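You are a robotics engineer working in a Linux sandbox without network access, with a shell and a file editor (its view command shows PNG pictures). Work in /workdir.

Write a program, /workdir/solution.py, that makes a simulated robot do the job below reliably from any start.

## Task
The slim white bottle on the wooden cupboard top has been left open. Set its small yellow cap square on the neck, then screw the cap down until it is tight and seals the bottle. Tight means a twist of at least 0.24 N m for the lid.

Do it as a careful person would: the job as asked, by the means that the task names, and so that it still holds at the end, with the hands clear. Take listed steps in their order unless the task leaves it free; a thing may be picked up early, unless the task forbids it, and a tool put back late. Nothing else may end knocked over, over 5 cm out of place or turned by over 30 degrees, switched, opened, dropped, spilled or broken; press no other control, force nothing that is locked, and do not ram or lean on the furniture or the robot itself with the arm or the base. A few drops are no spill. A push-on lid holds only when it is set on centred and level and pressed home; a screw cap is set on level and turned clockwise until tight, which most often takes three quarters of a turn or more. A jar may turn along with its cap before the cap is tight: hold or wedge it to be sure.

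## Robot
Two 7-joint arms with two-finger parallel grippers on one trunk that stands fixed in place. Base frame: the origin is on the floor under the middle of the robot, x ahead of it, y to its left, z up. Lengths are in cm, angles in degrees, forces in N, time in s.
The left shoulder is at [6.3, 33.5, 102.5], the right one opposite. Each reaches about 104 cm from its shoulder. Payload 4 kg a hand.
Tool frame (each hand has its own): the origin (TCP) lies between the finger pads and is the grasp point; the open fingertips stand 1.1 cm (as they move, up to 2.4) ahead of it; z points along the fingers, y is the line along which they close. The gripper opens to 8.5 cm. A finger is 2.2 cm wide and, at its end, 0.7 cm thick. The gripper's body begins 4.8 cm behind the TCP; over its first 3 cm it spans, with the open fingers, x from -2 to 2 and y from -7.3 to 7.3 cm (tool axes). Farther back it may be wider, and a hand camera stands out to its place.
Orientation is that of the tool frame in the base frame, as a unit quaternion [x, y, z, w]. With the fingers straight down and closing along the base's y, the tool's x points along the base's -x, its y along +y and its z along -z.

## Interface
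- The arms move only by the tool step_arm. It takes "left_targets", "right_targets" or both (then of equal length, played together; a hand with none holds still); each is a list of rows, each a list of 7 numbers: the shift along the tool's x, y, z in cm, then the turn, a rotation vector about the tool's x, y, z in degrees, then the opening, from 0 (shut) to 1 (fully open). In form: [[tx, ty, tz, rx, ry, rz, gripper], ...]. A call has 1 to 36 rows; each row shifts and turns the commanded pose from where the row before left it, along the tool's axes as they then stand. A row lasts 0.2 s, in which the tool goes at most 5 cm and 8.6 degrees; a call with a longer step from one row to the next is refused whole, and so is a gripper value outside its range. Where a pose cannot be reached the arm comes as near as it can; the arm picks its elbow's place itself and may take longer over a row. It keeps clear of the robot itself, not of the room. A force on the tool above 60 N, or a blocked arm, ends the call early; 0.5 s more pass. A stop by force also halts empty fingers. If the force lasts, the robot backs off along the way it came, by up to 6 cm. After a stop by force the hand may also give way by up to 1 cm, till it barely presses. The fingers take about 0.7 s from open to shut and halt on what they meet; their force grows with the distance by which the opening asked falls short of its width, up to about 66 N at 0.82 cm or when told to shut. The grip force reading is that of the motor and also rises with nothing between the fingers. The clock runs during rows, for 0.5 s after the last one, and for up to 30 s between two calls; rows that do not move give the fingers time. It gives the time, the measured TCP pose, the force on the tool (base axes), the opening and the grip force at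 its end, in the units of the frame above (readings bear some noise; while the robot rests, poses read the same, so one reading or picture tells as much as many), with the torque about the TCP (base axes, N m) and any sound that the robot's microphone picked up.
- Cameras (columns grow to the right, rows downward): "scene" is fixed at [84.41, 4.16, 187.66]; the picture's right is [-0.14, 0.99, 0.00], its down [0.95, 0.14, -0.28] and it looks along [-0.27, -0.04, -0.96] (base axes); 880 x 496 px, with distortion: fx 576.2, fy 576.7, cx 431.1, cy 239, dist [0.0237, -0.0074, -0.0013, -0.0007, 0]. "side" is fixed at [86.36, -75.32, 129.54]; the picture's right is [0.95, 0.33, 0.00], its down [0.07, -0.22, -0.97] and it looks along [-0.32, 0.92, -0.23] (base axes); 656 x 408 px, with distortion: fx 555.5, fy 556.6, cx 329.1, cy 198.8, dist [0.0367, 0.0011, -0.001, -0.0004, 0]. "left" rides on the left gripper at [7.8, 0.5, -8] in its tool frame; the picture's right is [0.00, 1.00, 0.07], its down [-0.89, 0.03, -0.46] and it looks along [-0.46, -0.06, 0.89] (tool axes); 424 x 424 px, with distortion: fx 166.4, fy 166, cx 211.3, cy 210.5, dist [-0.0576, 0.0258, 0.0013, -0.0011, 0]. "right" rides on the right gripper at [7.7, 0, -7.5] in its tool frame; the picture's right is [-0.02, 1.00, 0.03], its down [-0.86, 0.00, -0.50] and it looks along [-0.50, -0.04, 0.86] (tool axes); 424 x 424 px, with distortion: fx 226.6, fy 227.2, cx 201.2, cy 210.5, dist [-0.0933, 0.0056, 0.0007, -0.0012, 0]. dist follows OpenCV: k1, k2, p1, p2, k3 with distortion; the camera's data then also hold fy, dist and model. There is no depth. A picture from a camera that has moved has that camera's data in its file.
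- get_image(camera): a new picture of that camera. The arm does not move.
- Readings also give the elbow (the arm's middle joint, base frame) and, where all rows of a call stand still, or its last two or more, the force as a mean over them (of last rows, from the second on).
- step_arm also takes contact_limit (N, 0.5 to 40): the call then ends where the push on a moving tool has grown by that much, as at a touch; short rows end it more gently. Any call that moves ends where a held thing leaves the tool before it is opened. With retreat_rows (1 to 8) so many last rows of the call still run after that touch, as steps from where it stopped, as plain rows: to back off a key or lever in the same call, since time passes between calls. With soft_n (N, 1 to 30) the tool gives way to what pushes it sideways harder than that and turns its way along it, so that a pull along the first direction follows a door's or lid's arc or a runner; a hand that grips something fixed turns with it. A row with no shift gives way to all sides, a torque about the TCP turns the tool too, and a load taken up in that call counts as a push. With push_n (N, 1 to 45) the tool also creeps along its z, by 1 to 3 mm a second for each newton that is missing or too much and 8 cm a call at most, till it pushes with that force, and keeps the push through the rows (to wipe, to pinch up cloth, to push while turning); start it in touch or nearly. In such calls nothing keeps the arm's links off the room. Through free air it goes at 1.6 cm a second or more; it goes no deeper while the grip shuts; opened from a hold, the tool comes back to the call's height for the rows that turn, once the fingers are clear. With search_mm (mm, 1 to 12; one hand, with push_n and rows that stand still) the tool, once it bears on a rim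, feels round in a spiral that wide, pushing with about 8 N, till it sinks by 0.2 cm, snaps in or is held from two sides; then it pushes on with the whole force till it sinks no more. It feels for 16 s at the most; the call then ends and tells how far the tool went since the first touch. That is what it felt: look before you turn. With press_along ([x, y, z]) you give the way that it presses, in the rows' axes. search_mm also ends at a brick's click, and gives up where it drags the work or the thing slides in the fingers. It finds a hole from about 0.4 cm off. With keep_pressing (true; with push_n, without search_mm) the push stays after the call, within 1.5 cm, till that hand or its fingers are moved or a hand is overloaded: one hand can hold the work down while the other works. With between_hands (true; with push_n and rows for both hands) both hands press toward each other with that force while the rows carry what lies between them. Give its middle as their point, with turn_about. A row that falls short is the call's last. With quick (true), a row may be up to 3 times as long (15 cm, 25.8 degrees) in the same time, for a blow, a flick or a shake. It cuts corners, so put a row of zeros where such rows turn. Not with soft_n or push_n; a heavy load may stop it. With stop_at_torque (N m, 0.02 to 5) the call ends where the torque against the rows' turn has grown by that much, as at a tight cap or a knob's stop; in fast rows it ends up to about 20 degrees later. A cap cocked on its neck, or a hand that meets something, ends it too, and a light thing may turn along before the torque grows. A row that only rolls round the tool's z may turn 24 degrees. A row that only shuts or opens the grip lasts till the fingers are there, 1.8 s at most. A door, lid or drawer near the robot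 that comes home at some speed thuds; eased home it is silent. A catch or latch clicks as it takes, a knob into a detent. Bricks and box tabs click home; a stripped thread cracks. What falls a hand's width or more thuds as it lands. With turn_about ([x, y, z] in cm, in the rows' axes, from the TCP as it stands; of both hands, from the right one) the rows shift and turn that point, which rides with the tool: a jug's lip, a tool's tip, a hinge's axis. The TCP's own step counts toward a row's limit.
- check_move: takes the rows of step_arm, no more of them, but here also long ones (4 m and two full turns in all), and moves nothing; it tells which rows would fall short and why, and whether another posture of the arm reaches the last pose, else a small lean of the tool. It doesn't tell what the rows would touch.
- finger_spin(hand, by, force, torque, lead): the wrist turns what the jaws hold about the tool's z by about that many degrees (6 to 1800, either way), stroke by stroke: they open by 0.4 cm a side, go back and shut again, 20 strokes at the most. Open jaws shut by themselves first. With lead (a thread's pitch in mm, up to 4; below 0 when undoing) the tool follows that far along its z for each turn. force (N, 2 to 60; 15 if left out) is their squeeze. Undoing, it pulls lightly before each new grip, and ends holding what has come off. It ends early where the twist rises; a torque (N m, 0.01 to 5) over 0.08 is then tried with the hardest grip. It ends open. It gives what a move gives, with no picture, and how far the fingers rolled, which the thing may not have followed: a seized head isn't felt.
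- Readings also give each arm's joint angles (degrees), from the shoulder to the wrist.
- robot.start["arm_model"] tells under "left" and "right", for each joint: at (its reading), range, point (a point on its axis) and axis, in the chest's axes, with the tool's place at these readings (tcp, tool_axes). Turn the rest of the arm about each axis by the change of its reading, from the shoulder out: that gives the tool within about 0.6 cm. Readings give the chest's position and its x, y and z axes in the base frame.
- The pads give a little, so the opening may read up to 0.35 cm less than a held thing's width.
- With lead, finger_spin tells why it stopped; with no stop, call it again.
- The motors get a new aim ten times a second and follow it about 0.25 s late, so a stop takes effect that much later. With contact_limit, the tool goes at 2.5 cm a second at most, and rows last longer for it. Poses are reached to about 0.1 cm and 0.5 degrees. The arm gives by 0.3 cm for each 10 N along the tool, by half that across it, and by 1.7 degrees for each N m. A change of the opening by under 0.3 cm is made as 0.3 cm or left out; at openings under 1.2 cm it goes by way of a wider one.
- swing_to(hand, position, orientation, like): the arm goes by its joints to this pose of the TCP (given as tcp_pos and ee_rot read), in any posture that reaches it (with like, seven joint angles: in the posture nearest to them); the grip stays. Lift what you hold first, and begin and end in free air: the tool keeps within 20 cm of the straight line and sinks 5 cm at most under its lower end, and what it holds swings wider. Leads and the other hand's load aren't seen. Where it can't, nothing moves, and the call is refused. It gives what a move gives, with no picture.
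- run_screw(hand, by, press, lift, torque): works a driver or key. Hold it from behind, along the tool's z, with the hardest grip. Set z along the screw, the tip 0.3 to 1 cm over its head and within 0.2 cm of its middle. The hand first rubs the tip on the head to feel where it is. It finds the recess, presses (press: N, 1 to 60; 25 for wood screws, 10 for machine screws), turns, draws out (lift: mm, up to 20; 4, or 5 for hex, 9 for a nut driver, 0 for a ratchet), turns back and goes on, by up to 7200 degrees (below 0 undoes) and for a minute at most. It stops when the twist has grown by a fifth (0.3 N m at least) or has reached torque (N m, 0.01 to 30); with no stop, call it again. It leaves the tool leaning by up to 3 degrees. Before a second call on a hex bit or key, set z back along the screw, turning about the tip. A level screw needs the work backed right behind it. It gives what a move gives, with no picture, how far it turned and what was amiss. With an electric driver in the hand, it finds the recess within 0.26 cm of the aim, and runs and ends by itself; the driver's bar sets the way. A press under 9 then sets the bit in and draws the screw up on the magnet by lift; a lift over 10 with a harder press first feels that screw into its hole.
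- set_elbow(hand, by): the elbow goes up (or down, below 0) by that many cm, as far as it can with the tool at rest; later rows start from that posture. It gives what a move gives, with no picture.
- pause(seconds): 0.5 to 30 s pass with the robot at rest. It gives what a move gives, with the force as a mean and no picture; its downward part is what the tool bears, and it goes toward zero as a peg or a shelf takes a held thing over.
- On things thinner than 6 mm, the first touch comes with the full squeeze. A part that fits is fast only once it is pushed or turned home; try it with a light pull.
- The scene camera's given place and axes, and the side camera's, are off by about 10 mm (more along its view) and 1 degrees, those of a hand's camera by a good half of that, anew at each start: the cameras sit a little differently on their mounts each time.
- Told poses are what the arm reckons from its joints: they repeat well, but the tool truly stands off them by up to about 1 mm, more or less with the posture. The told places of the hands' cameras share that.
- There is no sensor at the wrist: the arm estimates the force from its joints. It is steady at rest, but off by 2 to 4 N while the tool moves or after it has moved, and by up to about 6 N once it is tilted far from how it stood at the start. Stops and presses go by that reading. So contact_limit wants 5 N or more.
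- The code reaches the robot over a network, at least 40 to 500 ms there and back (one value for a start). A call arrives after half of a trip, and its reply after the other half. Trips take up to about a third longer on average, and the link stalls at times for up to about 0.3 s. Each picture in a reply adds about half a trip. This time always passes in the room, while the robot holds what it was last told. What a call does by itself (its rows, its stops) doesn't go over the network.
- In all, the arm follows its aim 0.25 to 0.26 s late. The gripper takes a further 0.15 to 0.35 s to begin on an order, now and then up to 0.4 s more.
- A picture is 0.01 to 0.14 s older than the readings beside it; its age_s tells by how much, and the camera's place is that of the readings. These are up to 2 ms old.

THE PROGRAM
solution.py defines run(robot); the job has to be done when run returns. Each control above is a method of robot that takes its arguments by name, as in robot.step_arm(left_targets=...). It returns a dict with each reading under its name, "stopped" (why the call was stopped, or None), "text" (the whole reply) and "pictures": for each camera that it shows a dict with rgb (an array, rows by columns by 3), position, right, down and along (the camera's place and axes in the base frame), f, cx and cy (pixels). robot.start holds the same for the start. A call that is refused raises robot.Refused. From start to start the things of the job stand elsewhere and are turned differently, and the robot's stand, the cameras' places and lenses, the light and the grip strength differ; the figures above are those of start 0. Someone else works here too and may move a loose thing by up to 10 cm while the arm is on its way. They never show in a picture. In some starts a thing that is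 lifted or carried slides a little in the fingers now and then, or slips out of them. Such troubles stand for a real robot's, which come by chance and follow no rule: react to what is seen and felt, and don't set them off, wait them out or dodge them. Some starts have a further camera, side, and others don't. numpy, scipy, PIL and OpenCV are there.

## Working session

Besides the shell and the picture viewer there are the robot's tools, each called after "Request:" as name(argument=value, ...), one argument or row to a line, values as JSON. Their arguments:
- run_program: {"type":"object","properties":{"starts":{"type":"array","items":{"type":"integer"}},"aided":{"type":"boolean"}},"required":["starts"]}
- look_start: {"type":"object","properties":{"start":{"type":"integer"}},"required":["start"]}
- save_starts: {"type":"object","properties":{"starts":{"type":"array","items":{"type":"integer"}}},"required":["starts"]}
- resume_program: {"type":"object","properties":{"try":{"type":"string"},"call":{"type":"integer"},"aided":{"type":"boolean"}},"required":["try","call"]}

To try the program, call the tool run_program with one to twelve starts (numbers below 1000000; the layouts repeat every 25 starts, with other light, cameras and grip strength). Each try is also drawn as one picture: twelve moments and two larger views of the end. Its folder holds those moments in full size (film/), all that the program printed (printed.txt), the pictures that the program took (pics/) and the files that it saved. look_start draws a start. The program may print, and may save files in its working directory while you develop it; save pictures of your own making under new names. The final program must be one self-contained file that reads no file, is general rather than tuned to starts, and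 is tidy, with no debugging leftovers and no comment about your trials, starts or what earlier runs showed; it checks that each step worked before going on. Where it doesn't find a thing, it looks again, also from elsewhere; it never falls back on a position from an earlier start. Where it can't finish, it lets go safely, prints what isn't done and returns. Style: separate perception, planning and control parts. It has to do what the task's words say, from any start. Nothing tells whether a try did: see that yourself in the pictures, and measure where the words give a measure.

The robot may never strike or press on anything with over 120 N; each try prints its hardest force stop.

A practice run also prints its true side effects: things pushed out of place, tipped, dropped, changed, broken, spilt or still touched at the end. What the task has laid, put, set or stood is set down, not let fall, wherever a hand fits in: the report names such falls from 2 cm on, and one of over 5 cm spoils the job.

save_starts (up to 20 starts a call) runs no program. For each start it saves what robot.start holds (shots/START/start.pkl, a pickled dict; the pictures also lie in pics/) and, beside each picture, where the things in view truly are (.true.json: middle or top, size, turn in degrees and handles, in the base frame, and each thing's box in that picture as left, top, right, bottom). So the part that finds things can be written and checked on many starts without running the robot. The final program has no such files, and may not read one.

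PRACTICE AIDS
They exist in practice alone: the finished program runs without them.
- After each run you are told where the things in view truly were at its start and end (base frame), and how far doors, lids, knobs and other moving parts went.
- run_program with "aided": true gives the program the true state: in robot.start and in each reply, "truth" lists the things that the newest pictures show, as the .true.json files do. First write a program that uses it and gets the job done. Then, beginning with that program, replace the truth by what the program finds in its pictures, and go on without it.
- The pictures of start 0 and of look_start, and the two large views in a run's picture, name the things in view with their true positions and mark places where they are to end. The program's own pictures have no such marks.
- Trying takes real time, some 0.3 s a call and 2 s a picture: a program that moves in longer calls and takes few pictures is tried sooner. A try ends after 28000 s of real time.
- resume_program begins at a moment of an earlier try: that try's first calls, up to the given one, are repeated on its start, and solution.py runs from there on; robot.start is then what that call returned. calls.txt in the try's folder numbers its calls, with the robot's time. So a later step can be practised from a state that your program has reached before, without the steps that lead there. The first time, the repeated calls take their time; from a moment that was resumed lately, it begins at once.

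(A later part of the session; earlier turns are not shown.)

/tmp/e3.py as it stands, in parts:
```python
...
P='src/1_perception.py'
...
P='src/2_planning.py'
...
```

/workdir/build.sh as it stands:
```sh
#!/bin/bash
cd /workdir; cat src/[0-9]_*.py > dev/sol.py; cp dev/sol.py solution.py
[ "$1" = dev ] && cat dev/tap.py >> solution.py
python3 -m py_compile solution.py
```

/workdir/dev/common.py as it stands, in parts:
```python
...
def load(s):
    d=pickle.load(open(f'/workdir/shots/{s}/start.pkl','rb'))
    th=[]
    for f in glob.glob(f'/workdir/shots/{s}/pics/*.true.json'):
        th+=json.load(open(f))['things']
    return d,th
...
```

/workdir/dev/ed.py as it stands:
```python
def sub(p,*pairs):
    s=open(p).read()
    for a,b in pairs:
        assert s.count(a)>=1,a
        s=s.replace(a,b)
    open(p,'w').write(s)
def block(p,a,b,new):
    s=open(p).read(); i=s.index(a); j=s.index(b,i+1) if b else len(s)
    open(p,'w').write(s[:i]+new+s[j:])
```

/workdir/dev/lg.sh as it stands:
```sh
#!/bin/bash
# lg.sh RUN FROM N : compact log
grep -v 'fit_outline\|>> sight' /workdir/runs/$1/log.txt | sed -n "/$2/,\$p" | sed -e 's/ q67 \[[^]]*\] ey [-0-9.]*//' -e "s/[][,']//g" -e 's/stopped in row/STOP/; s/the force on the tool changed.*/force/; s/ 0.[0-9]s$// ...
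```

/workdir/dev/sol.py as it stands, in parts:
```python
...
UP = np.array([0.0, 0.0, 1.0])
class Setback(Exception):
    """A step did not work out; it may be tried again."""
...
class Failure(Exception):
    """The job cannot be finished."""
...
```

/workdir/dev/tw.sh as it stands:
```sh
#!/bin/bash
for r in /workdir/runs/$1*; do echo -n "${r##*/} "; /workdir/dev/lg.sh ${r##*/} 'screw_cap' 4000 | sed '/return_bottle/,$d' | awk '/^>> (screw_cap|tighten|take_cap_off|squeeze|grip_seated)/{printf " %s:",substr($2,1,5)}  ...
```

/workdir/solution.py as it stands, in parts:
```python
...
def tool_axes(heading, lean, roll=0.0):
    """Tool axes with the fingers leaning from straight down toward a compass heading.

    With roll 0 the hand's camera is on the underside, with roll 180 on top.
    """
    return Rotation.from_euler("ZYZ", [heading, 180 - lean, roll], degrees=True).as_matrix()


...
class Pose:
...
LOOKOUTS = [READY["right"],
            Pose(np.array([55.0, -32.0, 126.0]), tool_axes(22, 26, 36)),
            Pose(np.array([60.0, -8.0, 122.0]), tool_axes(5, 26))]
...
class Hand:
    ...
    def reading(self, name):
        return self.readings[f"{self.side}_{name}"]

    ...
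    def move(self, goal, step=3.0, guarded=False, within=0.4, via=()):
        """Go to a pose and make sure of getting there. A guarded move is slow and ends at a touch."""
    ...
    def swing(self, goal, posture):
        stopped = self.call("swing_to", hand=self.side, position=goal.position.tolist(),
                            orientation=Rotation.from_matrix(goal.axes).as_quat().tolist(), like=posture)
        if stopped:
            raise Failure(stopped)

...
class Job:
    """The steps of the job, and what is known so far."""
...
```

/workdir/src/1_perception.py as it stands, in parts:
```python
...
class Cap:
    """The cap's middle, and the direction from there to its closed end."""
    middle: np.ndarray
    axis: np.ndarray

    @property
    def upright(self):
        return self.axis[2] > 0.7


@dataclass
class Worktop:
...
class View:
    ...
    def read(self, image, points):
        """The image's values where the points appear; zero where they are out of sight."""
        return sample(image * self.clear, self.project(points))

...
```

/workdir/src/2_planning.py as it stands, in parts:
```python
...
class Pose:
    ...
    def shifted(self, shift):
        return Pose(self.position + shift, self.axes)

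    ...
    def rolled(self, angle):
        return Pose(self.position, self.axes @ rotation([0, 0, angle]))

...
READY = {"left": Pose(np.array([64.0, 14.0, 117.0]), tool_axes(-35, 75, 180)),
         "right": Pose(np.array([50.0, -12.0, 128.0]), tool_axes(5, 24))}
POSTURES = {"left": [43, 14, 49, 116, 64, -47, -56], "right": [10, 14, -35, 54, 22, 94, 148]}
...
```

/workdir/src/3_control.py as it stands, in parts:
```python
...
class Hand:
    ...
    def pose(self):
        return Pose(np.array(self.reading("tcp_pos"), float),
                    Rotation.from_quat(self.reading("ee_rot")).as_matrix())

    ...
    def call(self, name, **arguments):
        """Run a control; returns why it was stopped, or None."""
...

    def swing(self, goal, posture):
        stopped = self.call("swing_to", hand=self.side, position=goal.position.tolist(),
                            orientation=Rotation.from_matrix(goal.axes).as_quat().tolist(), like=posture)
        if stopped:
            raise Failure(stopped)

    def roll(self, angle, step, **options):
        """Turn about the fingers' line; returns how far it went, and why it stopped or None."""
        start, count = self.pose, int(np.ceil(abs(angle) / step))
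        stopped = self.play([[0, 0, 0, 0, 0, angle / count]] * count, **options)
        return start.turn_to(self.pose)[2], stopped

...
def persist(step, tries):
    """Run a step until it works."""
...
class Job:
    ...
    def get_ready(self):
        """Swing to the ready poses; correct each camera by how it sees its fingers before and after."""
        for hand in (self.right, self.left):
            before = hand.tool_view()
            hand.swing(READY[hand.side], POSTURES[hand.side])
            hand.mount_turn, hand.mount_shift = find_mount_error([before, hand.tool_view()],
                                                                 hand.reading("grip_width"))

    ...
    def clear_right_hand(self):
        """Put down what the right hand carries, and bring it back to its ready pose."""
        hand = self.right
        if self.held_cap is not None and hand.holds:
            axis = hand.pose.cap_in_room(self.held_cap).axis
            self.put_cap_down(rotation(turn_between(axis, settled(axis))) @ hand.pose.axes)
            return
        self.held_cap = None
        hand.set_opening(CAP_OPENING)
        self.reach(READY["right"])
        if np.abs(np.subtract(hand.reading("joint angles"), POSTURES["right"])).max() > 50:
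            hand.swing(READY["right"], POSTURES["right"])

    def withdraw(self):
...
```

Request:
run_program(
  starts=[10,26,28,30,32,33,34,35,36,37,38,39],
)

```text
start 10: the program ran to its end; ended at 205 s after 106 calls; force stops 0; side effects: none; picture: runs/027_start10/film.png
truly, at the start (base frame, cm): micellar water bottle middle [77.8, 10.6, 97.4], turned -45.0 degrees; teaspoon middle [56.9, -28.3, 91.4], turned -162.0 degrees
truly, at the end (base frame, cm): micellar water bottle middle [77.9, 10.6, 97.4], turned -48.0 degrees; lid middle [77.9, 10.6, 103.5], turned 133.0 degrees; lid middle [87.2, 19.2, 98.2], turned -139.0 degrees; lid middle [88.1, 12.5, 98.2], turned -117.0 degrees; oil dropper bottle middle [87.2, 19.2, 94.7], turned -139.0 degrees; oil dropper bottle middle [88.1, 12.5, 94.7], turned -117.0 degrees; scent diffuser mist key middle [84.3, 33.0, 94.4], slid to -0.0 (shut 0.0, open 0.2); scent diffuser lid middle [92.6, 35.5, 103.5], turned to -0.0 degrees (shut 0.0, open 80.0); teaspoon middle [56.9, -28.3, 91.4], turned -162.0 degrees; scent diffuser middle [90.9, 35.6, 95.9], turned -94.0 degrees
truly, parts that move: scent diffuser mist key slides from 0 (shut) to 2 (open) mm: -0 at the start, -0 to -0 on the way, -0 at the end; scent diffuser lid turns from 0 (shut) to 80 (open) degrees: -0 at the start, -0 to -0 on the way, -0 at the end; kettle lid turns from 0 (shut) to 82 (open) degrees: -0 at the start, -0 to -0 on the way, -0 at the end
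The cap is tight: 1.02 N m after 273 degrees.
Done: the bottle stands closed in its place.

start 26: the program ran to its end; ended at 188 s after 107 calls; force stops 0; side effects: none; picture: runs/027_start26/film.png
truly, at the start (base frame, cm): micellar water bottle middle [60.0, 2.9, 97.8], turned 115.0 degrees; teaspoon middle [69.5, -26.4, 91.8], turned 162.0 degrees; mug middle [64.4, -42.0, 95.9], turned -63.0 degrees; lid middle [71.6, -1.7, 92.0], turned 58.0 degrees; air conditioner control warmer key middle [11.9, 52.9, 128.1], slid to -0.0 (shut 0.0, open 0.2)
truly, at the end (base frame, cm): micellar water bottle middle [60.1, 2.7, 97.8], turned 116.0 degrees; lid middle [60.1, 2.7, 103.9], turned 140.0 degrees; lid middle [86.5, 16.7, 98.6], turned -57.0 degrees; lid middle [87.3, 23.2, 98.6], turned -123.0 degrees; oil dropper bottle middle [86.5, 16.7, 95.1], turned -57.0 degrees; oil dropper bottle middle [87.3, 23.2, 95.1], turned -123.0 degrees; scent diffuser mist key middle [81.6, 35.9, 94.8], slid to -0.0 (shut 0.0, open 0.2); scent diffuser lid middle [89.5, 39.5, 103.9], turned to -0.0 degrees (shut 0.0, open 80.0); scent diffuser middle [87.8, 39.3, 96.3], turned -86.0 degrees; teaspoon middle [69.5, -26.4, 91.8], turned 162.0 degrees
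truly, parts that move: air conditioner control warmer key slides from 0 (shut) to 2 (open) mm: -0 at the start, -0 to -0 on the way, -0 at the end; scent diffuser mist key slides from 0 (shut) to 2 (open) mm: -0 at the start, -0 to -0 on the way, -0 at the end; scent diffuser lid turns from 0 (shut) to 80 (open) degrees: -0 at the start, -0 to -0 on the way, -0 at the end
The cap is tight: 0.85 N m after 276 degrees.
Done: the bottle stands closed in its place.

start 28: the program ran to its end; ended at 167 s after 92 calls; force stops 0; side effects: none; picture: runs/027_start28/film.png
truly, at the start (base frame, cm): micellar water bottle middle [56.9, -15.5, 97.7], turned -128.0 degrees; teaspoon middle [56.1, -35.9, 91.7], turned -180.0 degrees; mug middle [54.4, -45.6, 95.8], turned -80.0 degrees
truly, at the end (base frame, cm): micellar water bottle middle [56.9, -15.6, 97.7], turned -130.0 degrees; lid middle [56.9, -15.6, 103.8], turned 139.0 degrees; lid middle [81.0, 6.0, 98.5], turned -82.0 degrees; lid middle [82.9, 10.8, 98.5], turned -151.0 degrees; oil dropper bottle middle [81.0, 6.0, 95.0], turned -82.0 degrees; oil dropper bottle middle [82.9, 10.8, 95.0], turned -151.0 degrees; scent diffuser mist key middle [84.3, 24.7, 94.7], slid to -0.0 (shut 0.0, open 0.2); scent diffuser lid middle [92.8, 26.7, 103.8], turned to -0.0 degrees (shut 0.0, open 80.0); scent diffuser middle [91.1, 26.9, 96.2], turned -96.0 degrees; teaspoon middle [56.1, -35.9, 91.7], turned -180.0 degrees
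truly, parts that move: scent diffuser mist key slides from 0 (shut) to 2 (open) mm: -0 at the start, -0 to -0 on the way, -0 at the end; scent diffuser lid turns from 0 (shut) to 80 (open) degrees: -0 at the start, -0 to -0 on the way, -0 at the end
The cap is tight: 0.60 N m after 271 degrees.
Done: the bottle stands closed in its place.

start 30: the program ran to its end; ended at 181 s after 95 calls; force stops 0; side effects: none; picture: runs/027_start30/film.png
truly, at the start (base frame, cm): micellar water bottle middle [84.3, -19.4, 96.9], turned -2.0 degrees; teaspoon middle [62.5, -38.1, 90.9], turned 139.0 degrees
truly, at the end (base frame, cm): micellar water bottle middle [84.3, -19.5, 96.9], turned -1.0 degrees; scent diffuser mist key middle [85.2, 25.2, 93.9], slid to -0.0 (shut 0.0, open 0.2); scent diffuser lid middle [93.3, 28.3, 103.0], turned to -0.0 degrees (shut 0.0, open 80.0); scent diffuser middle [91.6, 28.3, 95.4], turned -89.0 degrees; lid middle [100.3, 7.9, 97.7], turned -49.0 degrees; lid middle [84.3, -19.5, 103.0], turned -179.0 degrees; lid middle [100.6, 2.8, 97.7], turned -95.0 degrees; oil dropper bottle middle [100.3, 7.9, 94.2], turned -49.0 degrees; oil dropper bottle middle [100.6, 2.8, 94.2], turned -95.0 degrees
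truly, parts that move: scent diffuser mist key slides from 0 (shut) to 2 (open) mm: -0 at the start, -0 to -0 on the way, -0 at the end; scent diffuser lid turns from 0 (shut) to 80 (open) degrees: -0 at the start, -0 to -0 on the way, -0 at the end
The cap is tight: 0.70 N m after 272 degrees.
Done: the bottle stands closed in its place.

start 32: the program ran to its end; ended at 204 s after 91 calls; force stops 0; side effects: none; picture: runs/027_start32/film.png
truly, at the start (base frame, cm): micellar water bottle middle [86.0, -21.0, 96.9], turned 83.0 degrees; teaspoon middle [62.1, -42.7, 91.0], turned -179.0 degrees; air conditioner control warmer key middle [20.2, 45.3, 127.3], slid to -0.0 (shut 0.0, open 0.2)
truly, at the end (base frame, cm): micellar water bottle middle [86.1, -21.0, 96.9], turned 83.0 degrees; scent diffuser mist key middle [86.2, 17.4, 94.0], slid to -0.0 (shut 0.0, open 0.2); scent diffuser lid middle [94.7, 19.7, 103.1], turned to -0.0 degrees (shut 0.0, open 80.0); scent diffuser middle [92.9, 19.8, 95.5], turned -95.0 degrees; lid middle [86.1, -21.0, 103.0], turned 145.0 degrees
truly, parts that move: air conditioner control warmer key slides from 0 (shut) to 2 (open) mm: -0 at the start, -0 to -0 on the way, -0 at the end; scent diffuser mist key slides from 0 (shut) to 2 (open) mm: -0 at the start, -0 to -0 on the way, -0 at the end; scent diffuser lid turns from 0 (shut) to 80 (open) degrees: -0 at the start, -0 to -0 on the way, -0 at the end
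The cap is tight: 0.53 N m after 273 degrees.
Done: the bottle stands closed in its place.

start 33: the program ran to its end; ended at 4 s after 5 calls; force stops 0; side effects: none; picture: runs/027_start33/film.png
truly, at the start (base frame, cm): micellar water bottle middle [76.2, -17.6, 98.4], turned -46.0 degrees; teaspoon middle [58.2, -34.1, 92.5], turned 176.0 degrees; lid middle [66.1, -19.1, 92.7], turned 83.0 degrees
truly, at the end (base frame, cm): micellar water bottle middle [76.2, -17.6, 98.4], turned -46.0 degrees; lid middle [66.1, -19.1, 92.7], turned 83.0 degrees; teaspoon middle [58.2, -34.1, 92.5], turned 176.0 degrees
Not done: the cap is not on the bottle (swing_to was refused: it found no way there; nothing moved).

start 34: the program ran to its end; ended at 180 s after 90 calls; force stops 0; side effects: none; picture: runs/027_start34/film.png
truly, at the start (base frame, cm): micellar water bottle middle [83.5, -11.7, 96.7], turned 134.0 degrees; teaspoon middle [58.5, -36.4, 90.7], turned -151.0 degrees; mug middle [56.6, -51.0, 94.8], turned -92.0 degrees; lid middle [72.2, -15.4, 90.9], turned 55.0 degrees
truly, at the end (base frame, cm): micellar water bottle middle [83.6, -11.7, 96.7], turned 133.0 degrees; scent diffuser mist key middle [83.1, 25.3, 93.7], slid to -0.0 (shut 0.0, open 0.2); scent diffuser lid middle [91.5, 27.4, 102.8], turned to -0.0 degrees (shut 0.0, open 80.0); lid middle [83.6, -11.7, 102.8], turned 155.0 degrees; scent diffuser middle [89.8, 27.6, 95.2], turned -96.0 degrees
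truly, parts that move: scent diffuser mist key slides from 0 (shut) to 2 (open) mm: -0 at the start, -0 to -0 on the way, -0 at the end; scent diffuser lid turns from 0 (shut) to 80 (open) degrees: -0 at the start, -0 to -0 on the way, -0 at the end
The cap is tight: 0.51 N m after 273 degrees.
Done: the bottle stands closed in its place.

start 35: the program ran to its end; ended at 211 s after 104 calls; force stops 0; side effects: none; picture: runs/027_start35/film.png
truly, at the start (base frame, cm): micellar water bottle middle [77.8, 10.6, 97.4], turned -45.0 degrees; teaspoon middle [56.9, -28.3, 91.4], turned -162.0 degrees; lid middle [71.1, -1.5, 91.6], turned 41.0 degrees; mug middle [67.2, -40.6, 95.5], turned -151.0 degrees
truly, at the end (base frame, cm): micellar water bottle middle [76.8, 11.5, 97.4], turned -40.0 degrees; lid middle [76.8, 11.4, 103.5], turned 142.0 degrees; lid middle [87.2, 19.2, 98.2], turned -139.0 degrees; lid middle [88.1, 12.5, 98.2], turned -117.0 degrees; oil dropper bottle middle [87.2, 19.2, 94.7], turned -139.0 degrees; oil dropper bottle middle [88.1, 12.5, 94.7], turned -117.0 degrees; scent diffuser mist key middle [84.3, 33.0, 94.4], slid to -0.0 (shut 0.0, open 0.2); scent diffuser lid middle [92.6, 35.5, 103.5], turned to -0.0 degrees (shut 0.0, open 80.0); teaspoon middle [56.9, -28.3, 91.4], turned -162.0 degrees; scent diffuser middle [90.9, 35.6, 95.9], turned -94.0 degrees
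truly, parts that move: scent diffuser mist key slides from 0 (shut) to 2 (open) mm: -0 at the start, -0 to -0 on the way, -0 at the end; scent diffuser lid turns from 0 (shut) to 80 (open) degrees: -0 at the start, -0 to -0 on the way, -0 at the end; kettle lid turns from 0 (shut) to 82 (open) degrees: -0 at the start, -0 to -0 on the way, -0 at the end
The cap is tight: 0.56 N m after 273 degrees.
Done: the bottle stands closed in its place.

start 36: the program ran to its end; ended at 200 s after 92 calls; force stops 0; side effects: none; picture: runs/027_start36/film.png
truly, at the start (base frame, cm): micellar water bottle middle [87.5, -18.7, 97.5], turned 22.0 degrees; air conditioner control warmer key middle [20.3, 46.7, 127.9], slid to -0.0 (shut 0.0, open 0.2)
truly, at the end (base frame, cm): micellar water bottle middle [87.6, -18.8, 97.5], turned 22.0 degrees; scent diffuser mist key middle [87.3, 21.1, 94.6], slid to -0.0 (shut 0.0, open 0.2); scent diffuser lid middle [95.6, 23.6, 103.7], turned to -0.0 degrees (shut 0.0, open 80.0); lid middle [96.1, 6.4, 98.3], turned -64.0 degrees; lid middle [94.8, 0.7, 98.3], turned -48.0 degrees; scent diffuser middle [93.9, 23.7, 96.1], turned -93.0 degrees; oil dropper bottle middle [96.1, 6.4, 94.9], turned -64.0 degrees; oil dropper bottle middle [94.8, 0.7, 94.9], turned -48.0 degrees; lid middle [87.6, -18.8, 103.6], turned 177.0 degrees
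truly, parts that move: air conditioner control warmer key slides from 0 (shut) to 2 (open) mm: -0 at the start, -0 to -0 on the way, -0 at the end; scent diffuser mist key slides from 0 (shut) to 2 (open) mm: -0 at the start, -0 to -0 on the way, -0 at the end; scent diffuser lid turns from 0 (shut) to 80 (open) degrees: -0 at the start, -0 to -0 on the way, -0 at the end
The cap is tight: 0.45 N m after 273 degrees.
Done: the bottle stands closed in its place.

start 37: the program ran to its end; ended at 184 s after 99 calls; force stops 0; side effects: none; picture: runs/027_start37/film.png
truly, at the start (base frame, cm): micellar water bottle middle [73.5, -3.8, 96.9], turned 40.0 degrees; air conditioner control warmer key middle [19.5, 47.3, 127.3], slid to -0.0 (shut 0.0, open 0.2); air conditioner control cooler key middle [15.9, 47.5, 127.3], slid to -0.0 (shut 0.0, open 0.2); air conditioner control power key middle [12.3, 47.6, 127.3], slid to -0.0 (shut 0.0, open 0.2); teaspoon middle [63.5, -36.7, 91.0], turned 166.0 degrees
truly, at the end (base frame, cm): micellar water bottle middle [73.5, -3.8, 96.9], turned 32.0 degrees; lid middle [73.5, -3.8, 103.0], turned -157.0 degrees; scent diffuser mist key middle [86.9, 22.8, 94.0], slid to -0.0 (shut 0.0, open 0.2); scent diffuser lid middle [95.2, 25.5, 103.1], turned to -0.0 degrees (shut 0.0, open 80.0); scent diffuser middle [93.4, 25.6, 95.5], turned -92.0 degrees; lid middle [103.9, 8.1, 97.7], turned -69.0 degrees
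truly, parts that move: air conditioner control warmer key slides from 0 (shut) to 2 (open) mm: -0 at the start, -0 to -0 on the way, -0 at the end; air conditioner control cooler key slides from 0 (shut) to 2 (open) mm: -0 at the start, -0 to -0 on the way, -0 at the end; air conditioner control power key slides from 0 (shut) to 2 (open) mm: -0 at the start, -0 to -0 on the way, -0 at the end; scent diffuser mist key slides from 0 (shut) to 2 (open) mm: -0 at the start, -0 to -0 on the way, -0 at the end; scent diffuser lid turns from 0 (shut) to 80 (open) degrees: -0 at the start, -0 to -0 on the way, -0 at the end
The cap is tight: 0.62 N m after 281 degrees.
Done: the bottle stands closed in its place.

start 38: the program ran to its end; ended at 224 s after 103 calls; force stops 0; side effects: none; picture: runs/027_start38/film.png
truly, at the start (base frame, cm): micellar water bottle middle [92.3, 4.5, 97.9], turned 141.0 degrees; teaspoon middle [61.1, -27.3, 92.0], turned 174.0 degrees; lid middle [67.9, -0.4, 92.2], turned 129.0 degrees; mug middle [65.8, -36.6, 96.0], turned -107.0 degrees
truly, at the end (base frame, cm): micellar water bottle middle [92.3, 4.5, 97.9], turned 140.0 degrees; lid middle [92.3, 4.5, 104.0], turned -127.0 degrees; scent diffuser mist key middle [78.4, 34.1, 95.0], slid to -0.0 (shut 0.0, open 0.2); scent diffuser lid middle [86.6, 37.1, 104.1], turned to -0.0 degrees (shut 0.0, open 80.0); scent diffuser middle [84.8, 37.1, 96.5], turned -90.0 degrees; teaspoon middle [61.1, -27.3, 92.0], turned 174.0 degrees; lid middle [102.6, 14.4, 98.7], turned -120.0 degrees; mug middle [65.8, -36.6, 96.0], turned -107.0 degrees; lid middle [103.3, 21.0, 98.7], turned -59.0 degrees; oil dropper bottle middle [102.6, 14.4, 95.3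], turned -120.0 degrees; camomile box middle [97.4, 18.8, 146.3], turned -93.0 degrees
truly, parts that move: scent diffuser mist key slides from 0 (shut) to 2 (open) mm: -0 at the start, -0 to -0 on the way, -0 at the end; scent diffuser lid turns from 0 (shut) to 80 (open) degrees: -0 at the start, -0 to -0 on the way, -0 at the end
The cap is tight: 0.59 N m after 274 degrees.
Done: the bottle stands closed in its place.

start 39: the program ran to its end; ended at 180 s after 92 calls; force stops 0; side effects: none; picture: runs/027_start39/film.png
truly, at the start (base frame, cm): micellar water bottle middle [68.2, -1.0, 98.0], turned 8.0 degrees; teaspoon middle [54.1, -35.3, 92.1], turned -174.0 degrees; mug middle [54.4, -50.5, 96.1], turned -75.0 degrees; lid middle [70.3, -8.4, 92.3], turned 54.0 degrees; lid middle [76.1, 10.7, 98.8], turned -120.0 degrees
truly, at the end (base frame, cm): micellar water bottle middle [68.3, -1.1, 98.0], turned 0.0 degrees; lid middle [68.3, -1.1, 104.1], turned 133.0 degrees; lid middle [76.1, 10.7, 98.8], turned -120.0 degrees; lid middle [77.8, 5.2, 98.8], turned -125.0 degrees; oil dropper bottle middle [76.1, 10.7, 95.4], turned -120.0 degrees; oil dropper bottle middle [77.8, 5.2, 95.4], turned -125.0 degrees; scent diffuser mist key middle [82.7, 24.1, 95.1], slid to -0.0 (shut 0.0, open 0.2); scent diffuser lid middle [91.1, 26.2, 104.2], turned to -0.0 degrees (shut 0.0, open 80.0); scent diffuser middle [89.4, 26.4, 96.6], turned -96.0 degrees; teaspoon middle [54.1, -35.3, 92.1], turned -174.0 degrees
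truly, parts that move: scent diffuser mist key slides from 0 (shut) to 2 (open) mm: -0 at the start, -0 to -0 on the way, -0 at the end; scent diffuser lid turns from 0 (shut) to 80 (open) degrees: -0 at the start, -0 to -0 on the way, -0 at the end
The cap is tight: 0.55 N m after 270 degrees.
Done: the bottle stands closed in its place.
```

```bash
cd /workdir; dev/tw.sh 027
```

```text
027_start10  screw: grip_: .00 .04 -.02 .04 .06 -.05 -.02 -.00 .15 tight: .43 1.02 -.06
027_start26  screw: grip_: -.00 .01 -.06 -.04 .06 -.00 -.02 .06 .15 S tight: .32 .85 -.00
027_start28  screw: grip_: .15 .11 .11 .15 .11 .11 .11 .11 .28 tight: .60 -.00
027_start30  screw: grip_: -.04 .02 -.04 -.10 -.04 .01 .01 -.03 .18 tight: .75 .04
027_start32  screw: grip_: -.04 -.04 -.04 .01 -.04 .01 .00 -.04 .11 S tight: .53 -.04
027_start33 
027_start34  screw: grip_: .01 .03 .01 .07 .01 .01 .01 .01 .01 S tight: .51 -.00
027_start35  screw: grip_: .01 .03 -.04 .06 .02 .02 -.00 .02 .13 S tight: .56 -.00
027_start36  screw: grip_: -.10 -.06 -.10 -.10 -.10 -.10 -.04 -.04 .04 S tight: .55 .11
027_start37  screw: grip_: -.09 -.00 .02 -.00 -.04 .02 -.02 -.08 -.01 S tight: .21 .43 .43 .67 .05
027_start38  screw: grip_: .03 .03 .05 -.01 -.01 -.02 -.02 -.06 .05 S tight: .59 -.04
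027_start39  screw: grip_: -.02 .00 .04 .00 -.00 .04 -.00 .04 S tight: .55 -.00
```

```bash
cd /workdir; cat runs/027_start33/log.txt | cut -c1-150; python3 - <<'E'
import pickle,numpy as np,glob,re
for s in range(40):
    d=pickle.load(open(f'shots/{s}/start.pkl','rb'))
    r=sorted(glob.glob(f'runs/0[12]*_start{s}')); dur=''
    if r:
        c=[l.split() for l in open(r[-1]+'/calls.txt')][:12]
        dur=[round(float(b[1])-float(a[1])) for a,b in zip(c,c[1:]) if b[-1]=='swing_to']
    f=lambda x:' '.join('%d'%round(y) for y in x)
    print(s,f(d['left_tcp_pos']),'|',f(d['left_joint angles']),'|',f(d['right_tcp_pos']),'|',f(d['right_joint angles']),dur)
E
```

```text
>> run
>> get_ready
 #1 shot 0 right
 #2 R 4.0 [50.04, -12.0, 128.02] F [0.3, 0.1, -1.5] w 8.51 0.1 q67 [93.8, 148.7] ey -31.72
 #3 shot 1 right
  = fit_outline ([ 0.29  1.34  0.07  0.11 -0.01 -0.  ] 0.98) 0.2s
  = find_mount_error (<(3, 3)> [-0.29 -1.34 -0.07]) 0.2s
 #4 shot 2 left
  ! get_ready Setback('swing_to was refused: it found no way there; nothing moved')
  ! run Setback('swing_to was refused: it found no way there; nothing moved')
>> left_undone
  = left_undone the cap is not on the bottle 0.0s
>> let_go
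0 35 15 120 | 30 4 -3 74 0 102 148 | 40 -22 116 | -34 16 -71 78 16 96 146 [3, 11]
1 42 18 116 | -8 14 -41 74 9 95 149 | 35 -13 116 | 22 6 -14 80 1 94 144 [2, 11]
2 43 16 115 | 2 15 -30 72 8 95 149 | 35 -15 118 | 31 4 -2 79 0 98 148 [2, 11]
3 46 4 118 | 30 27 -12 47 6 106 141 | 36 -29 115 | 110 -25 68 90 24 100 140 [5, 11]
4 35 15 116 | 10 4 -25 81 2 95 146 | 35 -14 116 | 14 6 -22 80 2 95 145 [2, 11]
5 37 8 115 | 39 11 1 76 0 93 142 | 38 -25 119 | 123 -18 84 78 19 103 146 [6, 11]
6 37 6 115 | 40 14 -1 71 0 95 139 | 38 -26 120 | 126 -28 72 78 28 109 133 [6, 12]
7 37 9 115 | 29 11 -12 76 2 93 139 | 38 -25 119 | -48 16 -83 76 16 101 149 [3, 11]
8 46 3 116 | 35 28 -4 49 2 104 142 | 39 -24 119 | -40 13 -71 74 12 101 152 [3, 11]
9 37 7 114 | 40 13 -1 74 0 93 140 | 40 -22 114 | -35 17 -71 80 16 94 145 [3, 12]
10 34 16 122 | 29 3 -1 72 0 105 149 | 35 -14 123 | 26 6 -8 67 1 107 146 [2, 11]
11 37 9 115 | 38 11 0 75 0 94 142 | 31 -21 123 | 104 -13 60 78 12 108 139 [5, 11]
12 37 7 115 | 38 12 -3 74 1 94 140 | 34 -16 120 | 30 2 -1 76 0 101 149 [3, 12]
13 33 18 122 | 34 0 6 74 0 106 152 | 34 -16 118 | 32 3 1 79 0 98 149 [3, 12]
14 34 15 120 | 19 5 -14 73 1 103 147 | 35 -14 116 | 10 6 -26 81 3 94 144 [2, 11]
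15 34 15 118 | 30 3 -2 78 0 99 148 | 36 -12 116 | 34 8 -2 77 0 95 144 [2, 11]
16 33 18 122 | 34 0 6 74 0 106 152 | 36 -9 115 | 34 10 -5 76 1 94 141 [2, 11]
17 34 16 123 | 30 4 -1 68 0 108 149 | 35 -14 115 | 9 6 -28 81 3 94 143 [2, 11]
18 33 17 121 | 30 1 1 74 0 104 151 | 36 -12 115 | 34 7 -2 79 0 94 145 [3, 12]
19 38 26 116 | -54 19 -92 82 20 98 145 | 36 -11 116 | 30 8 -7 76 1 96 142 [2, 11]
20 42 18 116 | 12 12 -13 73 2 96 155 | 37 -9 116 | 36 11 -3 74 1 95 141 [2, 12]
21 32 20 122 | 63 -4 33 78 2 105 151 | 35 -14 122 | 28 6 -6 67 1 106 146 [2, 11]
22 36 12 115 | 25 8 -12 80 2 93 143 | 34 -15 118 | 33 3 1 78 0 99 148 [2, 11]
23 34 16 118 | 36 2 6 80 0 98 149 | 34 -17 119 | 32 2 1 78 0 100 150 [3, 11]
24 42 19 116 | -8 13 -39 75 8 95 151 | 36 -12 116 | 33 7 -2 79 0 94 145 [3, 12]
25 37 9 116 | 33 11 -7 75 1 95 141 | 42 -20 116 | -14 13 -46 75 10 95 150 [2, 11]
26 41 21 116 | 1 8 -21 78 3 94 159 | 41 -20 116 | -19 13 -51 76 10 95 150 [2, 12]
27 35 14 122 | 22 6 -12 68 1 106 146 | 36 -11 115 | 36 8 0 79 0 93 144 [2, 11]
28 37 6 120 | 40 15 -1 60 0 105 139 | 37 -27 120 | -58 17 -92 76 17 104 149 [4, 10]
29 35 13 116 | 23 6 -14 79 2 95 144 | 33 -17 119 | 29 1 -1 80 0 99 150 [2, 11]
30 36 9 115 | 26 10 -15 77 3 93 140 | 37 -28 120 | 107 -16 75 80 16 104 151 [6, 11]
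31 36 10 115 | 36 9 -2 77 0 94 143 | 36 -28 120 | -63 18 -98 76 18 106 149 [4, 11]
32 37 6 120 | 37 15 -6 61 2 104 138 | 35 -30 118 | 96 -19 64 87 17 101 151 [6, 11]
33 37 6 116 | 36 14 -7 68 2 97 137 | 30 -23 124 | 68 -8 37 77 5 110 150 [4]
34 37 7 114 | 30 14 -14 73 3 94 137 | 38 -26 118 | -55 15 -87 79 15 100 151 [4, 11]
35 41 21 115 | 8 8 -12 79 2 93 160 | 43 -17 115 | -1 15 -33 73 8 95 149 [2, 12]
36 37 8 115 | 43 12 5 74 -1 95 142 | 29 -24 125 | 75 -11 40 76 8 112 147 [4, 11]
37 36 12 115 | 14 8 -25 80 3 92 141 | 33 -19 120 | 36 -1 8 80 0 101 152 [3, 11]
38 34 16 122 | 27 4 -5 70 0 106 148 | 36 -10 116 | 29 9 -9 76 1 95 142 [2, 11]
39 36 12 116 | 28 7 -9 79 1 94 144 | 40 -23 116 | -41 18 -80 79 18 97 144 [3, 11]
```

```bash
cd /workdir/dev; cat > t12.py <<'E'
from off import *; from kin import Kin
for s in (0,3,6,8,19,21,28,32,33,34):
    d=pickle.load(open(f'../shots/{s}/start.pkl','rb')); K=Kin(d,'left'); KR=Kin(d,'right')
    q1,_=K.ik(np.radians(POSTURES['left']),READY['left'].position,READY['left'].axes); q0=np.radians(d['left_joint angles'])
    pr,_,PR,_=KR.fk(np.radians(POSTURES['right'])); RP=np.vstack([np.linspace(PR[3],PR[5],10),np.linspace(PR[5],pr,10)])
    F=[K.fk(q) for q in np.linspace(q0,q1,21)]; P=np.array([f[0] for f in F]); Ln=np.linspace(P[0],P[-1],50)
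    dev=np.linalg.norm(P[:,None]-Ln,axis=2).min(1)
    gap=min(np.linalg.norm(np.linspace(f[2][5],f[0],10)[:,None]-RP,axis=2).min() for f in F)
    print(s,'dev %.1f gap %.1f minz %.1f'%(dev.max(),gap,P[:,2].min()),P[dev.argmax()])
    if s==33: print(P[::2].round().tolist(), [f[2][3].round().tolist() for f in F[::4]])
E
python3 t12.py
```

```text
0 dev 12.1 gap 27.8 minz 116.7 [ 69.47  24.41 119.86]
3 dev 11.9 gap 15.8 minz 115.2 [ 74.9   17.49 120.24]
6 dev 8.5 gap 18.6 minz 112.8 [ 71.04  18.34 118.78]
8 dev 12.1 gap 14.7 minz 114.2 [ 74.91  18.18 120.2 ]
19 dev 15.0 gap 31.3 minz 107.8 [ 66.92  26.26 108.36]
21 dev 14.2 gap 31.3 minz 117.0 [ 66.38  27.17 121.69]
28 dev 10.4 gap 19.0 minz 117.0 [ 72.11  19.27 120.87]
32 dev 9.9 gap 18.9 minz 116.7 [ 71.95  18.73 120.45]
33 dev 8.5 gap 18.4 minz 113.7 [ 71.27  17.88 118.96]
[[37.0, 6.0, 116.0], [45.0, 7.0, 114.0], [53.0, 10.0, 114.0], [60.0, 13.0, 114.0], [65.0, 15.0, 116.0], [69.0, 17.0, 117.0], [71.0, 18.0, 118.0], [71.0, 18.0, 119.0], [70.0, 17.0, 119.0], [68.0, 16.0, 118.0], [64.0, 14.0, 117.0]] [[15.0, 27.0, 143.0], [15.0, 27.0, 143.0], [15.0, 27.0, 143.0], [14.0, 27.0, 143.0], [14.0, 26.0, 143.0], [14.0, 26.0, 143.0]]
34 dev 7.7 gap 19.5 minz 112.0 [ 70.68  17.7  117.86]
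```

```bash
cd /workdir; ./build.sh; cat >> solution.py <<'E'

def run(robot):
    job = Job(robot); L, R = job.left, job.right
    def tryswing(tag):
        try:
            L.swing(READY['left'], POSTURES['left']); print(tag, 'ok', L.readings['time'], L.reading('joint angles')); return True
        except Setback as e: print(tag, e)
    R.swing(READY['right'], POSTURES['right']); print(R.reading('joint angles'))
    if tryswing('a') or tryswing('again'): return
    R.move(LOOKOUTS[1])
    if tryswing('right away'): return
    L.move(Pose(np.array([35., 15, 120]), tool_axes(0, 0)))
    tryswing('moved')
E
```

```text
(no output)
```

Request:
run_program(
  starts=[33],
  aided=true,
)

```text
start 33: the program ran to its end; ended at 15 s after 2 calls; force stops 0; side effects: none; picture: runs/028_start33/film.png
truly, at the start (base frame, cm): micellar water bottle middle [76.2, -17.6, 98.4], turned -46.0 degrees; teaspoon middle [58.2, -34.1, 92.5], turned 176.0 degrees; lid middle [66.1, -19.1, 92.7], turned 83.0 degrees
truly, at the end (base frame, cm): micellar water bottle middle [76.2, -17.6, 98.4], turned -46.0 degrees; scent diffuser mist key middle [81.1, 24.6, 95.5], slid to -0.0 (shut 0.0, open 0.2); lid middle [87.3, 4.9, 99.2], turned -119.0 degrees; scent diffuser lid middle [89.6, 26.8, 104.6], turned to -0.0 degrees (shut 0.0, open 80.0); lid middle [89.7, 10.4, 99.2], turned -125.0 degrees; oil dropper bottle middle [87.3, 4.9, 95.8], turned -119.0 degrees; oil dropper bottle middle [89.7, 10.4, 95.8], turned -125.0 degrees; scent diffuser middle [87.8, 27.0, 97.0], turned -95.0 degrees; lid middle [66.1, -19.1, 92.7], turned 83.0 degrees; teaspoon middle [58.2, -34.1, 92.5], turned 176.0 degrees; scent diffuser plug middle [107.5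, 16.2, 103.3], turned -95.0 degrees
truly, parts that move: scent diffuser mist key slides from 0 (shut) to 2 (open) mm: -0 at the start, -0 to -0 on the way, -0 at the end; scent diffuser lid turns from 0 (shut) to 80 (open) degrees: -0 at the start, -0 to -0 on the way, -0 at the end
[11.0, 14.0, -32.9, 53.9, 21.9, 93.9, 148.6]
a ok 14.5 [38.9, 13.0, 43.0, 116.2, 64.0, -44.5, -54.5]
```

```bash
cd /workdir; python3 - <<'E'
import pickle,numpy as np,glob
Q=[];R=[]
for r in sorted(glob.glob('runs/01[4-8]*/shots.pkl')+glob.glob('runs/02[3-7]*/shots.pkl')):
    S=pickle.load(open(r,'rb'))
    if len(S)>12 and S[3][2]['time']<30: Q.append(S[3][2]['left_joint angles']+[S[3][2]['left_elbow'][1]]); R.append(S[3][2]['right_joint angles'])
print(len(Q),np.min(Q,0),np.max(Q,0)); print(np.min(R,0),np.max(R,0))
E
du -sh runs; df -h . | tail -1
```

```text
48 [ 38.2  13.   42.5 116.   63.1 -46.3 -55.4  26.9] [ 40.2   13.6   44.9  116.5   64.5  -44.5  -53.7   27.42]
[  8.7  13.8 -36.1  53.5  21.7  93.4 148. ] [ 10.4  14.5 -33.4  54.4  23.1  94.4 148.8]
2.0G	runs
/dev/vda        252G  3.5G   78G   5% /
```

```bash
cd /workdir/dev; cat > /tmp/e.py <<'E'
from ed import *
H,P,L,C=[f'/workdir/src/{n}.py' for n in ('0_head','1_perception','2_planning','3_control')]
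block(C,'    def swing','    def roll(','''    def swing_to_ready(self):
        """Take up the ready pose and posture. If there is no way from here, the next try starts elsewhere."""
        goal = READY[self.side]
        try:
            stopped = self.call("swing_to", hand=self.side, position=goal.position.tolist(), like=POSTURES[self.side],
                                orientation=Rotation.from_matrix(goal.axes).as_quat().tolist())
        except Setback:
            self.move(self.pose.shifted(UP).rolled(15))
            raise
        if stopped:
            raise Failure(stopped)
        if self.out_of_posture:
            raise Setback(f"the {self.side} arm is not in its ready posture")

''')
sub(C,('''    @property
    def holds''','''    @property
    def out_of_posture(self):
        return np.abs(np.subtract(self.reading("joint angles"), POSTURES[self.side])).max() > 50

    @property
    def holds'''),
('hand.swing(READY[hand.side], POSTURES[hand.side])','persist(hand.swing_to_ready, 6)'),
('''        if np.abs(np.subtract(hand.reading("joint angles"), POSTURES["right"])).max() > 50:
            hand.swing(READY["right"], POSTURES["right"])
''','''        if hand.out_of_posture:
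            hand.swing_to_ready()
'''))
E
PYTHONPATH=. python3 /tmp/e.py; cd ..; ./build.sh dev; cat > dev/chk.py <<'E'
import re,sys,glob,numpy as np
np.set_printoptions(precision=1,suppress=True)
A=lambda s:np.array(s.replace(',',' ').split(),float)
for r in sorted(sum((glob.glob(f'/workdir/runs/{a}*') for a in sys.argv[1:]),[])):
    L=open(r+'/log.txt').read()
    if 'measure_mouth' not in L: continue
    b=A(re.search(r'find_bottle \[(.*)\]',L)[1]); c=A(re.search(r'find_cap_lie Cap\(\[([^]]*)\]',L)[1])
    sl=[A(re.search(r'fit_bottle \[(.*)\]',k)[1])-A(re.findall(r'\[([^]]*)\]',k.split('\n')[0])[-1]) for k in L.split('>> return_bottle')[0].split('= plan_route')[1:] if 'fit_bottle [' in k]
    pre,S=L.rsplit('>> seat_cap',1)
    hov=A(re.search(r' R [\d.]+ \[([^]]*)\]',S)[1]); m=re.search(r'measure_cap Cap\(\[([^]]*)\] \[([^]]*)\]',S)
    pin=A(re.findall(r'>> pinch_cap\n #\d+ R [\d.]+ \[([^]]*)\]',pre)[-1]); fc=A(re.findall(r'find_cap Cap\(\[([^]]*)\]',pre)[-1])
    mo=A(re.findall(r'measure_mouth \[([^]]*)\]',S)[-1]); sc=re.search(r'measure_cap Cap\(\[([^]]*)\] \[([^]]*)\]',S.split('>> screw_cap')[-1])
    print(r[14:],'b',b[:2],'c',c[:2],'bslide',*[round(np.linalg.norm(s),1) for s in sl],'inhand',A(m[1])-hov-(fc-pin),'tilt %d'%np.degrees(np.hypot(*A(m[2])[:2])),'looks',S.count('= measure_mouth'),'SEARCH'*('first touch' in S or 'felt' in S),'seat',A(sc[1])-mo,'%d'%np.degrees(np.hypot(*A(sc[2])[:2])))
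E
python3 dev/chk.py 023 026 027
```

```text
023_start19 b [63.3  8.8] c [74.5  6.6] bslide 0.1 0.1 inhand [ 0.1 -0.3 -0.1] tilt 1 looks 1  seat [0.  0.  0.6] 0
023_start23 b [89.1  8.2] c [77.5 -8.9] bslide 0.1 inhand [ 0.3 -0.1 -0.2] tilt 1 looks 1  seat [-0.   0.   0.6] 1
023_start24 b [63.4  2.1] c [76.1 -0.9] bslide 0.1 0.1 inhand [ 0.3 -0.2 -0. ] tilt 0 looks 1  seat [-0.  -0.   0.6] 0
023_start3 b [ 56.8 -15.6] c [ 75.3 -10.5] bslide 0.1 inhand [ 0.1 -0.1 -0.1] tilt 0 looks 1  seat [0.  0.  0.6] 0
026_start29 b [71.7 -2.4] c [70.2 -9.2] bslide 0.2 0.1 0.1 inhand [ 0.2 -0.1 -0.1] tilt 1 looks 1  seat [ 0.  -0.   0.6] 1
026_start40 b [83.7  4.1] c [75.2  4.8] bslide 0.6 0.1 0.1 inhand [ 0.4 -0.  -0.2] tilt 1 looks 1 SEARCH seat [ 0.1 -0.1  0.6] 1
026_start46 b [72.2  7.4] c [81.7  5.3] bslide 0.1 0.2 inhand [ 0.6 -0.2 -0.2] tilt 1 looks 1  seat [ 0.  -0.   0.6] 1
027_start10 b [77.9 10.3] c [71.1 -1.6] bslide 0.1 0.3 inhand [-0.1 -0.1 -0.1] tilt 0 looks 1 SEARCH seat [ 0.  -0.2  0.6] 1
027_start26 b [60.1  2.8] c [71.6 -1.7] bslide 0.1 0.1 inhand [-0.  -0.2  0. ] tilt 1 looks 1 SEARCH seat [ 0.  -0.   0.6] 2
027_start28 b [ 56.8 -15.5] c [ 75.3 -10.5] bslide 0.1 inhand [-0. -0.  0.] tilt 0 looks 1  seat [ 0.  -0.   0.6] 1
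027_start30 b [ 84.4 -19.6] c [ 76.6 -17.8] bslide 0.1 inhand [-0.1  0.   0. ] tilt 1 looks 1  seat [-0.   0.   0.6] 0
027_start32 b [ 85.9 -21. ] c [ 73.5 -23.1] bslide 0.1 inhand [-0.1  0.1  0.4] tilt 0 looks 1  seat [ 0.  -0.   0.6] 1
027_start34 b [ 83.5 -11.6] c [ 72.2 -15.4] bslide 0.1 inhand [-0.1 -0.   0. ] tilt 1 looks 1  seat [0.1 0.  0.6] 2
027_start35 b [78.2 10.5] c [71.1 -1.5] bslide 0.1 0.1 inhand [-0.1 -0.1  0. ] tilt 0 looks 1 SEARCH seat [ 0.  -0.1  0.6] 1
027_start36 b [ 87.6 -18.6] c [ 70.7 -20.9] bslide 0.0 inhand [-0. -0.  0.] tilt 3 looks 1 SEARCH seat [ 0.  -0.1  0.5] 1
027_start37 b [73.5 -3.6] c [ 75.1 -18.9] bslide 0.0 inhand [ 0. -0.  0.] tilt 2 looks 1  seat [-0.  -0.   0.6] 1
027_start38 b [93.1  4.7] c [67.8 -0.3] bslide 0.1 0.1 inhand [-0.3 -0.1  0.5] tilt 4 looks 1 SEARCH seat [-0.1 -0.   0.7] 1
027_start39 b [68.1 -0.8] c [70.2 -8.3] bslide 0.1 inhand [-0.1 -0.1  0.1] tilt 0 looks 1 SEARCH seat [0.  0.  0.6] 0
```

```bash
cd /workdir; dev/lg.sh 027_start35 '>> take_bottle' 40 | grep 'fit_bottle\| L ' | head -14 | cut -c1-90; dev/lg.sh 027_start35 'return_bottle' 14| cut -c1-110; for s in 10 26 35 36 38 39 28 30; do echo == $s; sed -n '/= measure_mouth/,/>> screw_cap/p' runs/027_start$s/log.txt | grep ' R ' | sed -e 's/ q67 \[[^]]*\] ey [-0-9.]*//' -e "s/[][,']//g; s/(right hand).*//" | head -n -1 | cut -c1-170; done
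```

```text
  = fit_bottle 78.18 10.5  89.89 1.0s
 #13 L 24.4 71.47 14.85 109.39 F -3.7 2.0 -0.5 w 8.53 0.0
  = fit_bottle 77.7  10.64 90.77
 #15 L 28.3 71.66 14.33 103.31 F -3.4 1.4 1.6 w 8.53 0.1
  = fit_bottle 77.8  10.59 90.58
 #17 L 32.1 74.48 12.73 98.54 F -3.5 3.3 2.5 w 8.53 0.2
  = fit_bottle 77.83 10.59 90.63
 #19 L 35.4 77.83 10.58 98.15 F -3.7 2.5 0.1 w 8.53 0.1
  = fit_bottle 77.8  10.6  90.73
 #21 L 37.0 77.83 10.61 98.18 F -5.0 2.9 0.6 w 8.53 0.0
 #22 L 38.8 77.82 10.59 98.2 F -5.0 3.1 0.4 w 4.52 24.0
 #23 L 40.1 77.82 10.6 98.2 F -5.0 3.1 0.3 w 4.48 36.9

>> return_bottle
>> carry_bottle
 #95 L 185.6 62.99 -7.16 98.83 F -2.6 3.0 -2.1 w 4.44 35.5
  = plan_route (77.8  10.6  90.73)
 #96 L 195.9 77.82 10.59 98.9 F -2.2 1.6 -1.8 w 4.44 39.3
 #97 L 198.6 77.82 10.62 98.52 F -5.0 2.2 2.9 w 4.44 39.9
>> withdraw
 #98 L 201.2 77.83 10.62 98.5 F -3.8 2.8 -1.0 w 8.53 0.1
 #99 L 203.2 74.42 12.7 98.43 F -2.8 3.7 -0.1 w 8.53 0.1
 #100 L 205.3 71.93 14.45 103.18 F -1.9 0.8 -0.3 w 8.53 0.1
 #101 L 207.9 71.09 14.88 110.23 F -1.9 0.2 0.5 w 8.53 0.2
 #102 L 209.6 63.94 14.04 117.01 F -2.2 0.5 1.3 w 8.53 0.1
>> check_result
== 10
 #68 R 115.4 61.92 -5.29 107.01 F -0.7 -0.2 2.6 w 2.72 29.9
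 #69 R 117.3 61.9 -5.27 106.94 F 0.8 -0.9 1.0 w 2.72 30.8 stopped in row 6 
 #70 R 123.9 61.98 -5.51 105.79 F 0.0 0.2 1.6 w 2.72 30.3 the right tool went since the first touch: 0.12 -0.26 -1.14 stopped in row 4 
== 26
 #69 R 108.4 63.6 -10.13 107.41 F 0.2 0.0 0.1 w 2.73 20.3
 #70 R 109.3 63.48 -10.15 107.52 F -0.2 -0.7 0.3 w 2.73 20.3
 #71 R 110.3 63.56 -10.04 107.52 F -1.2 0.0 1.0 w 2.73 19.9
 #72 R 111.9 63.55 -9.98 107.35 F -2.0 -0.7 2.0 w 2.73 20.0 stopped in row 5 
 #73 R 116.6 63.64 -10.17 106.19 F -0.3 0.9 -0.1 w 2.73 19.2 the right tool went since the first touch: 0.09 -0.19 -1.12 stopped in row 4 
== 35
 #67 R 119.3 62.72 -7.07 107.08 F -0.1 -0.9 0.3 w 2.72 28.1
 #68 R 120.4 62.8 -7.23 107.08 F -0.3 -0.6 0.3 w 2.72 27.8
 #69 R 121.6 62.71 -7.09 107.05 F 0.9 -1.0 -0.5 w 2.72 27.7
 #70 R 123.3 62.72 -7.07 106.87 F 0.2 -1.2 0.6 w 2.72 27.4 stopped in row 5 
 #71 R 129.7 62.77 -7.25 105.73 F 0.1 0.5 0.0 w 2.72 28.0 the right tool went since the first touch: 0.07 -0.2 -1.15 stopped in row 4 
== 36
 #55 R 97.3 62.99 -9.06 107.29 F -1.4 -1.3 0.1 w 2.71 38.3
 #56 R 99.1 63.0 -9.0 107.08 F -0.2 -0.6 -0.3 w 2.71 38.0 stopped in row 6 
 #57 R 117.0 63.12 -8.44 105.95 F 0.5 -9.3 7.3 w 2.71 37.8 the right tool went since the first touch: 0.13 0.6 0.0
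== 38
 #66 R 129.9 58.8 -0.32 107.06 F -0.3 -1.4 0.5 w 2.74 33.0
 #67 R 131.7 58.91 -0.34 106.89 F -0.4 -1.5 1.5 w 2.74 32.7 stopped in row 5 
 #68 R 136.2 58.71 -0.36 105.79 F -1.0 1.2 1.9 w 2.74 33.0 the right tool went since the first touch: -0.15 -0.04 -1.11 stopped in row 4 
== 39
 #57 R 88.9 57.61 -0.06 107.57 F 1.7 0.8 2.0 w 2.74 20.1
 #58 R 90.6 57.6 -0.03 107.37 F -0.3 -0.1 -0.2 w 2.74 20.3 stopped in row 5 
 #59 R 108.4 57.65 0.51 106.28 F 0.0 -7.8 8.7 w 2.74 20.2 the right tool went since the first touch: 0.06 0.58 0.02
== 28
 #56 R 88.3 58.59 -2.11 107.33 F 1.0 0.0 0.2 w 2.75 41.9
 #57 R 91.3 58.64 -2.11 106.0 F 0.7 1.6 1.4 w 2.75 41.8 stopped in row 12 
== 30
 #58 R 98.7 62.73 -8.02 106.46 F 0.2 1.6 -0.2 w 2.72 23.1
 #59 R 99.6 62.72 -7.9 106.45 F 0.6 1.1 0.3 w 2.72 23.1
 #60 R 102.8 62.76 -7.9 105.21 F -0.3 1.8 -0.4 w 2.72 22.7 stopped in row 13 
```

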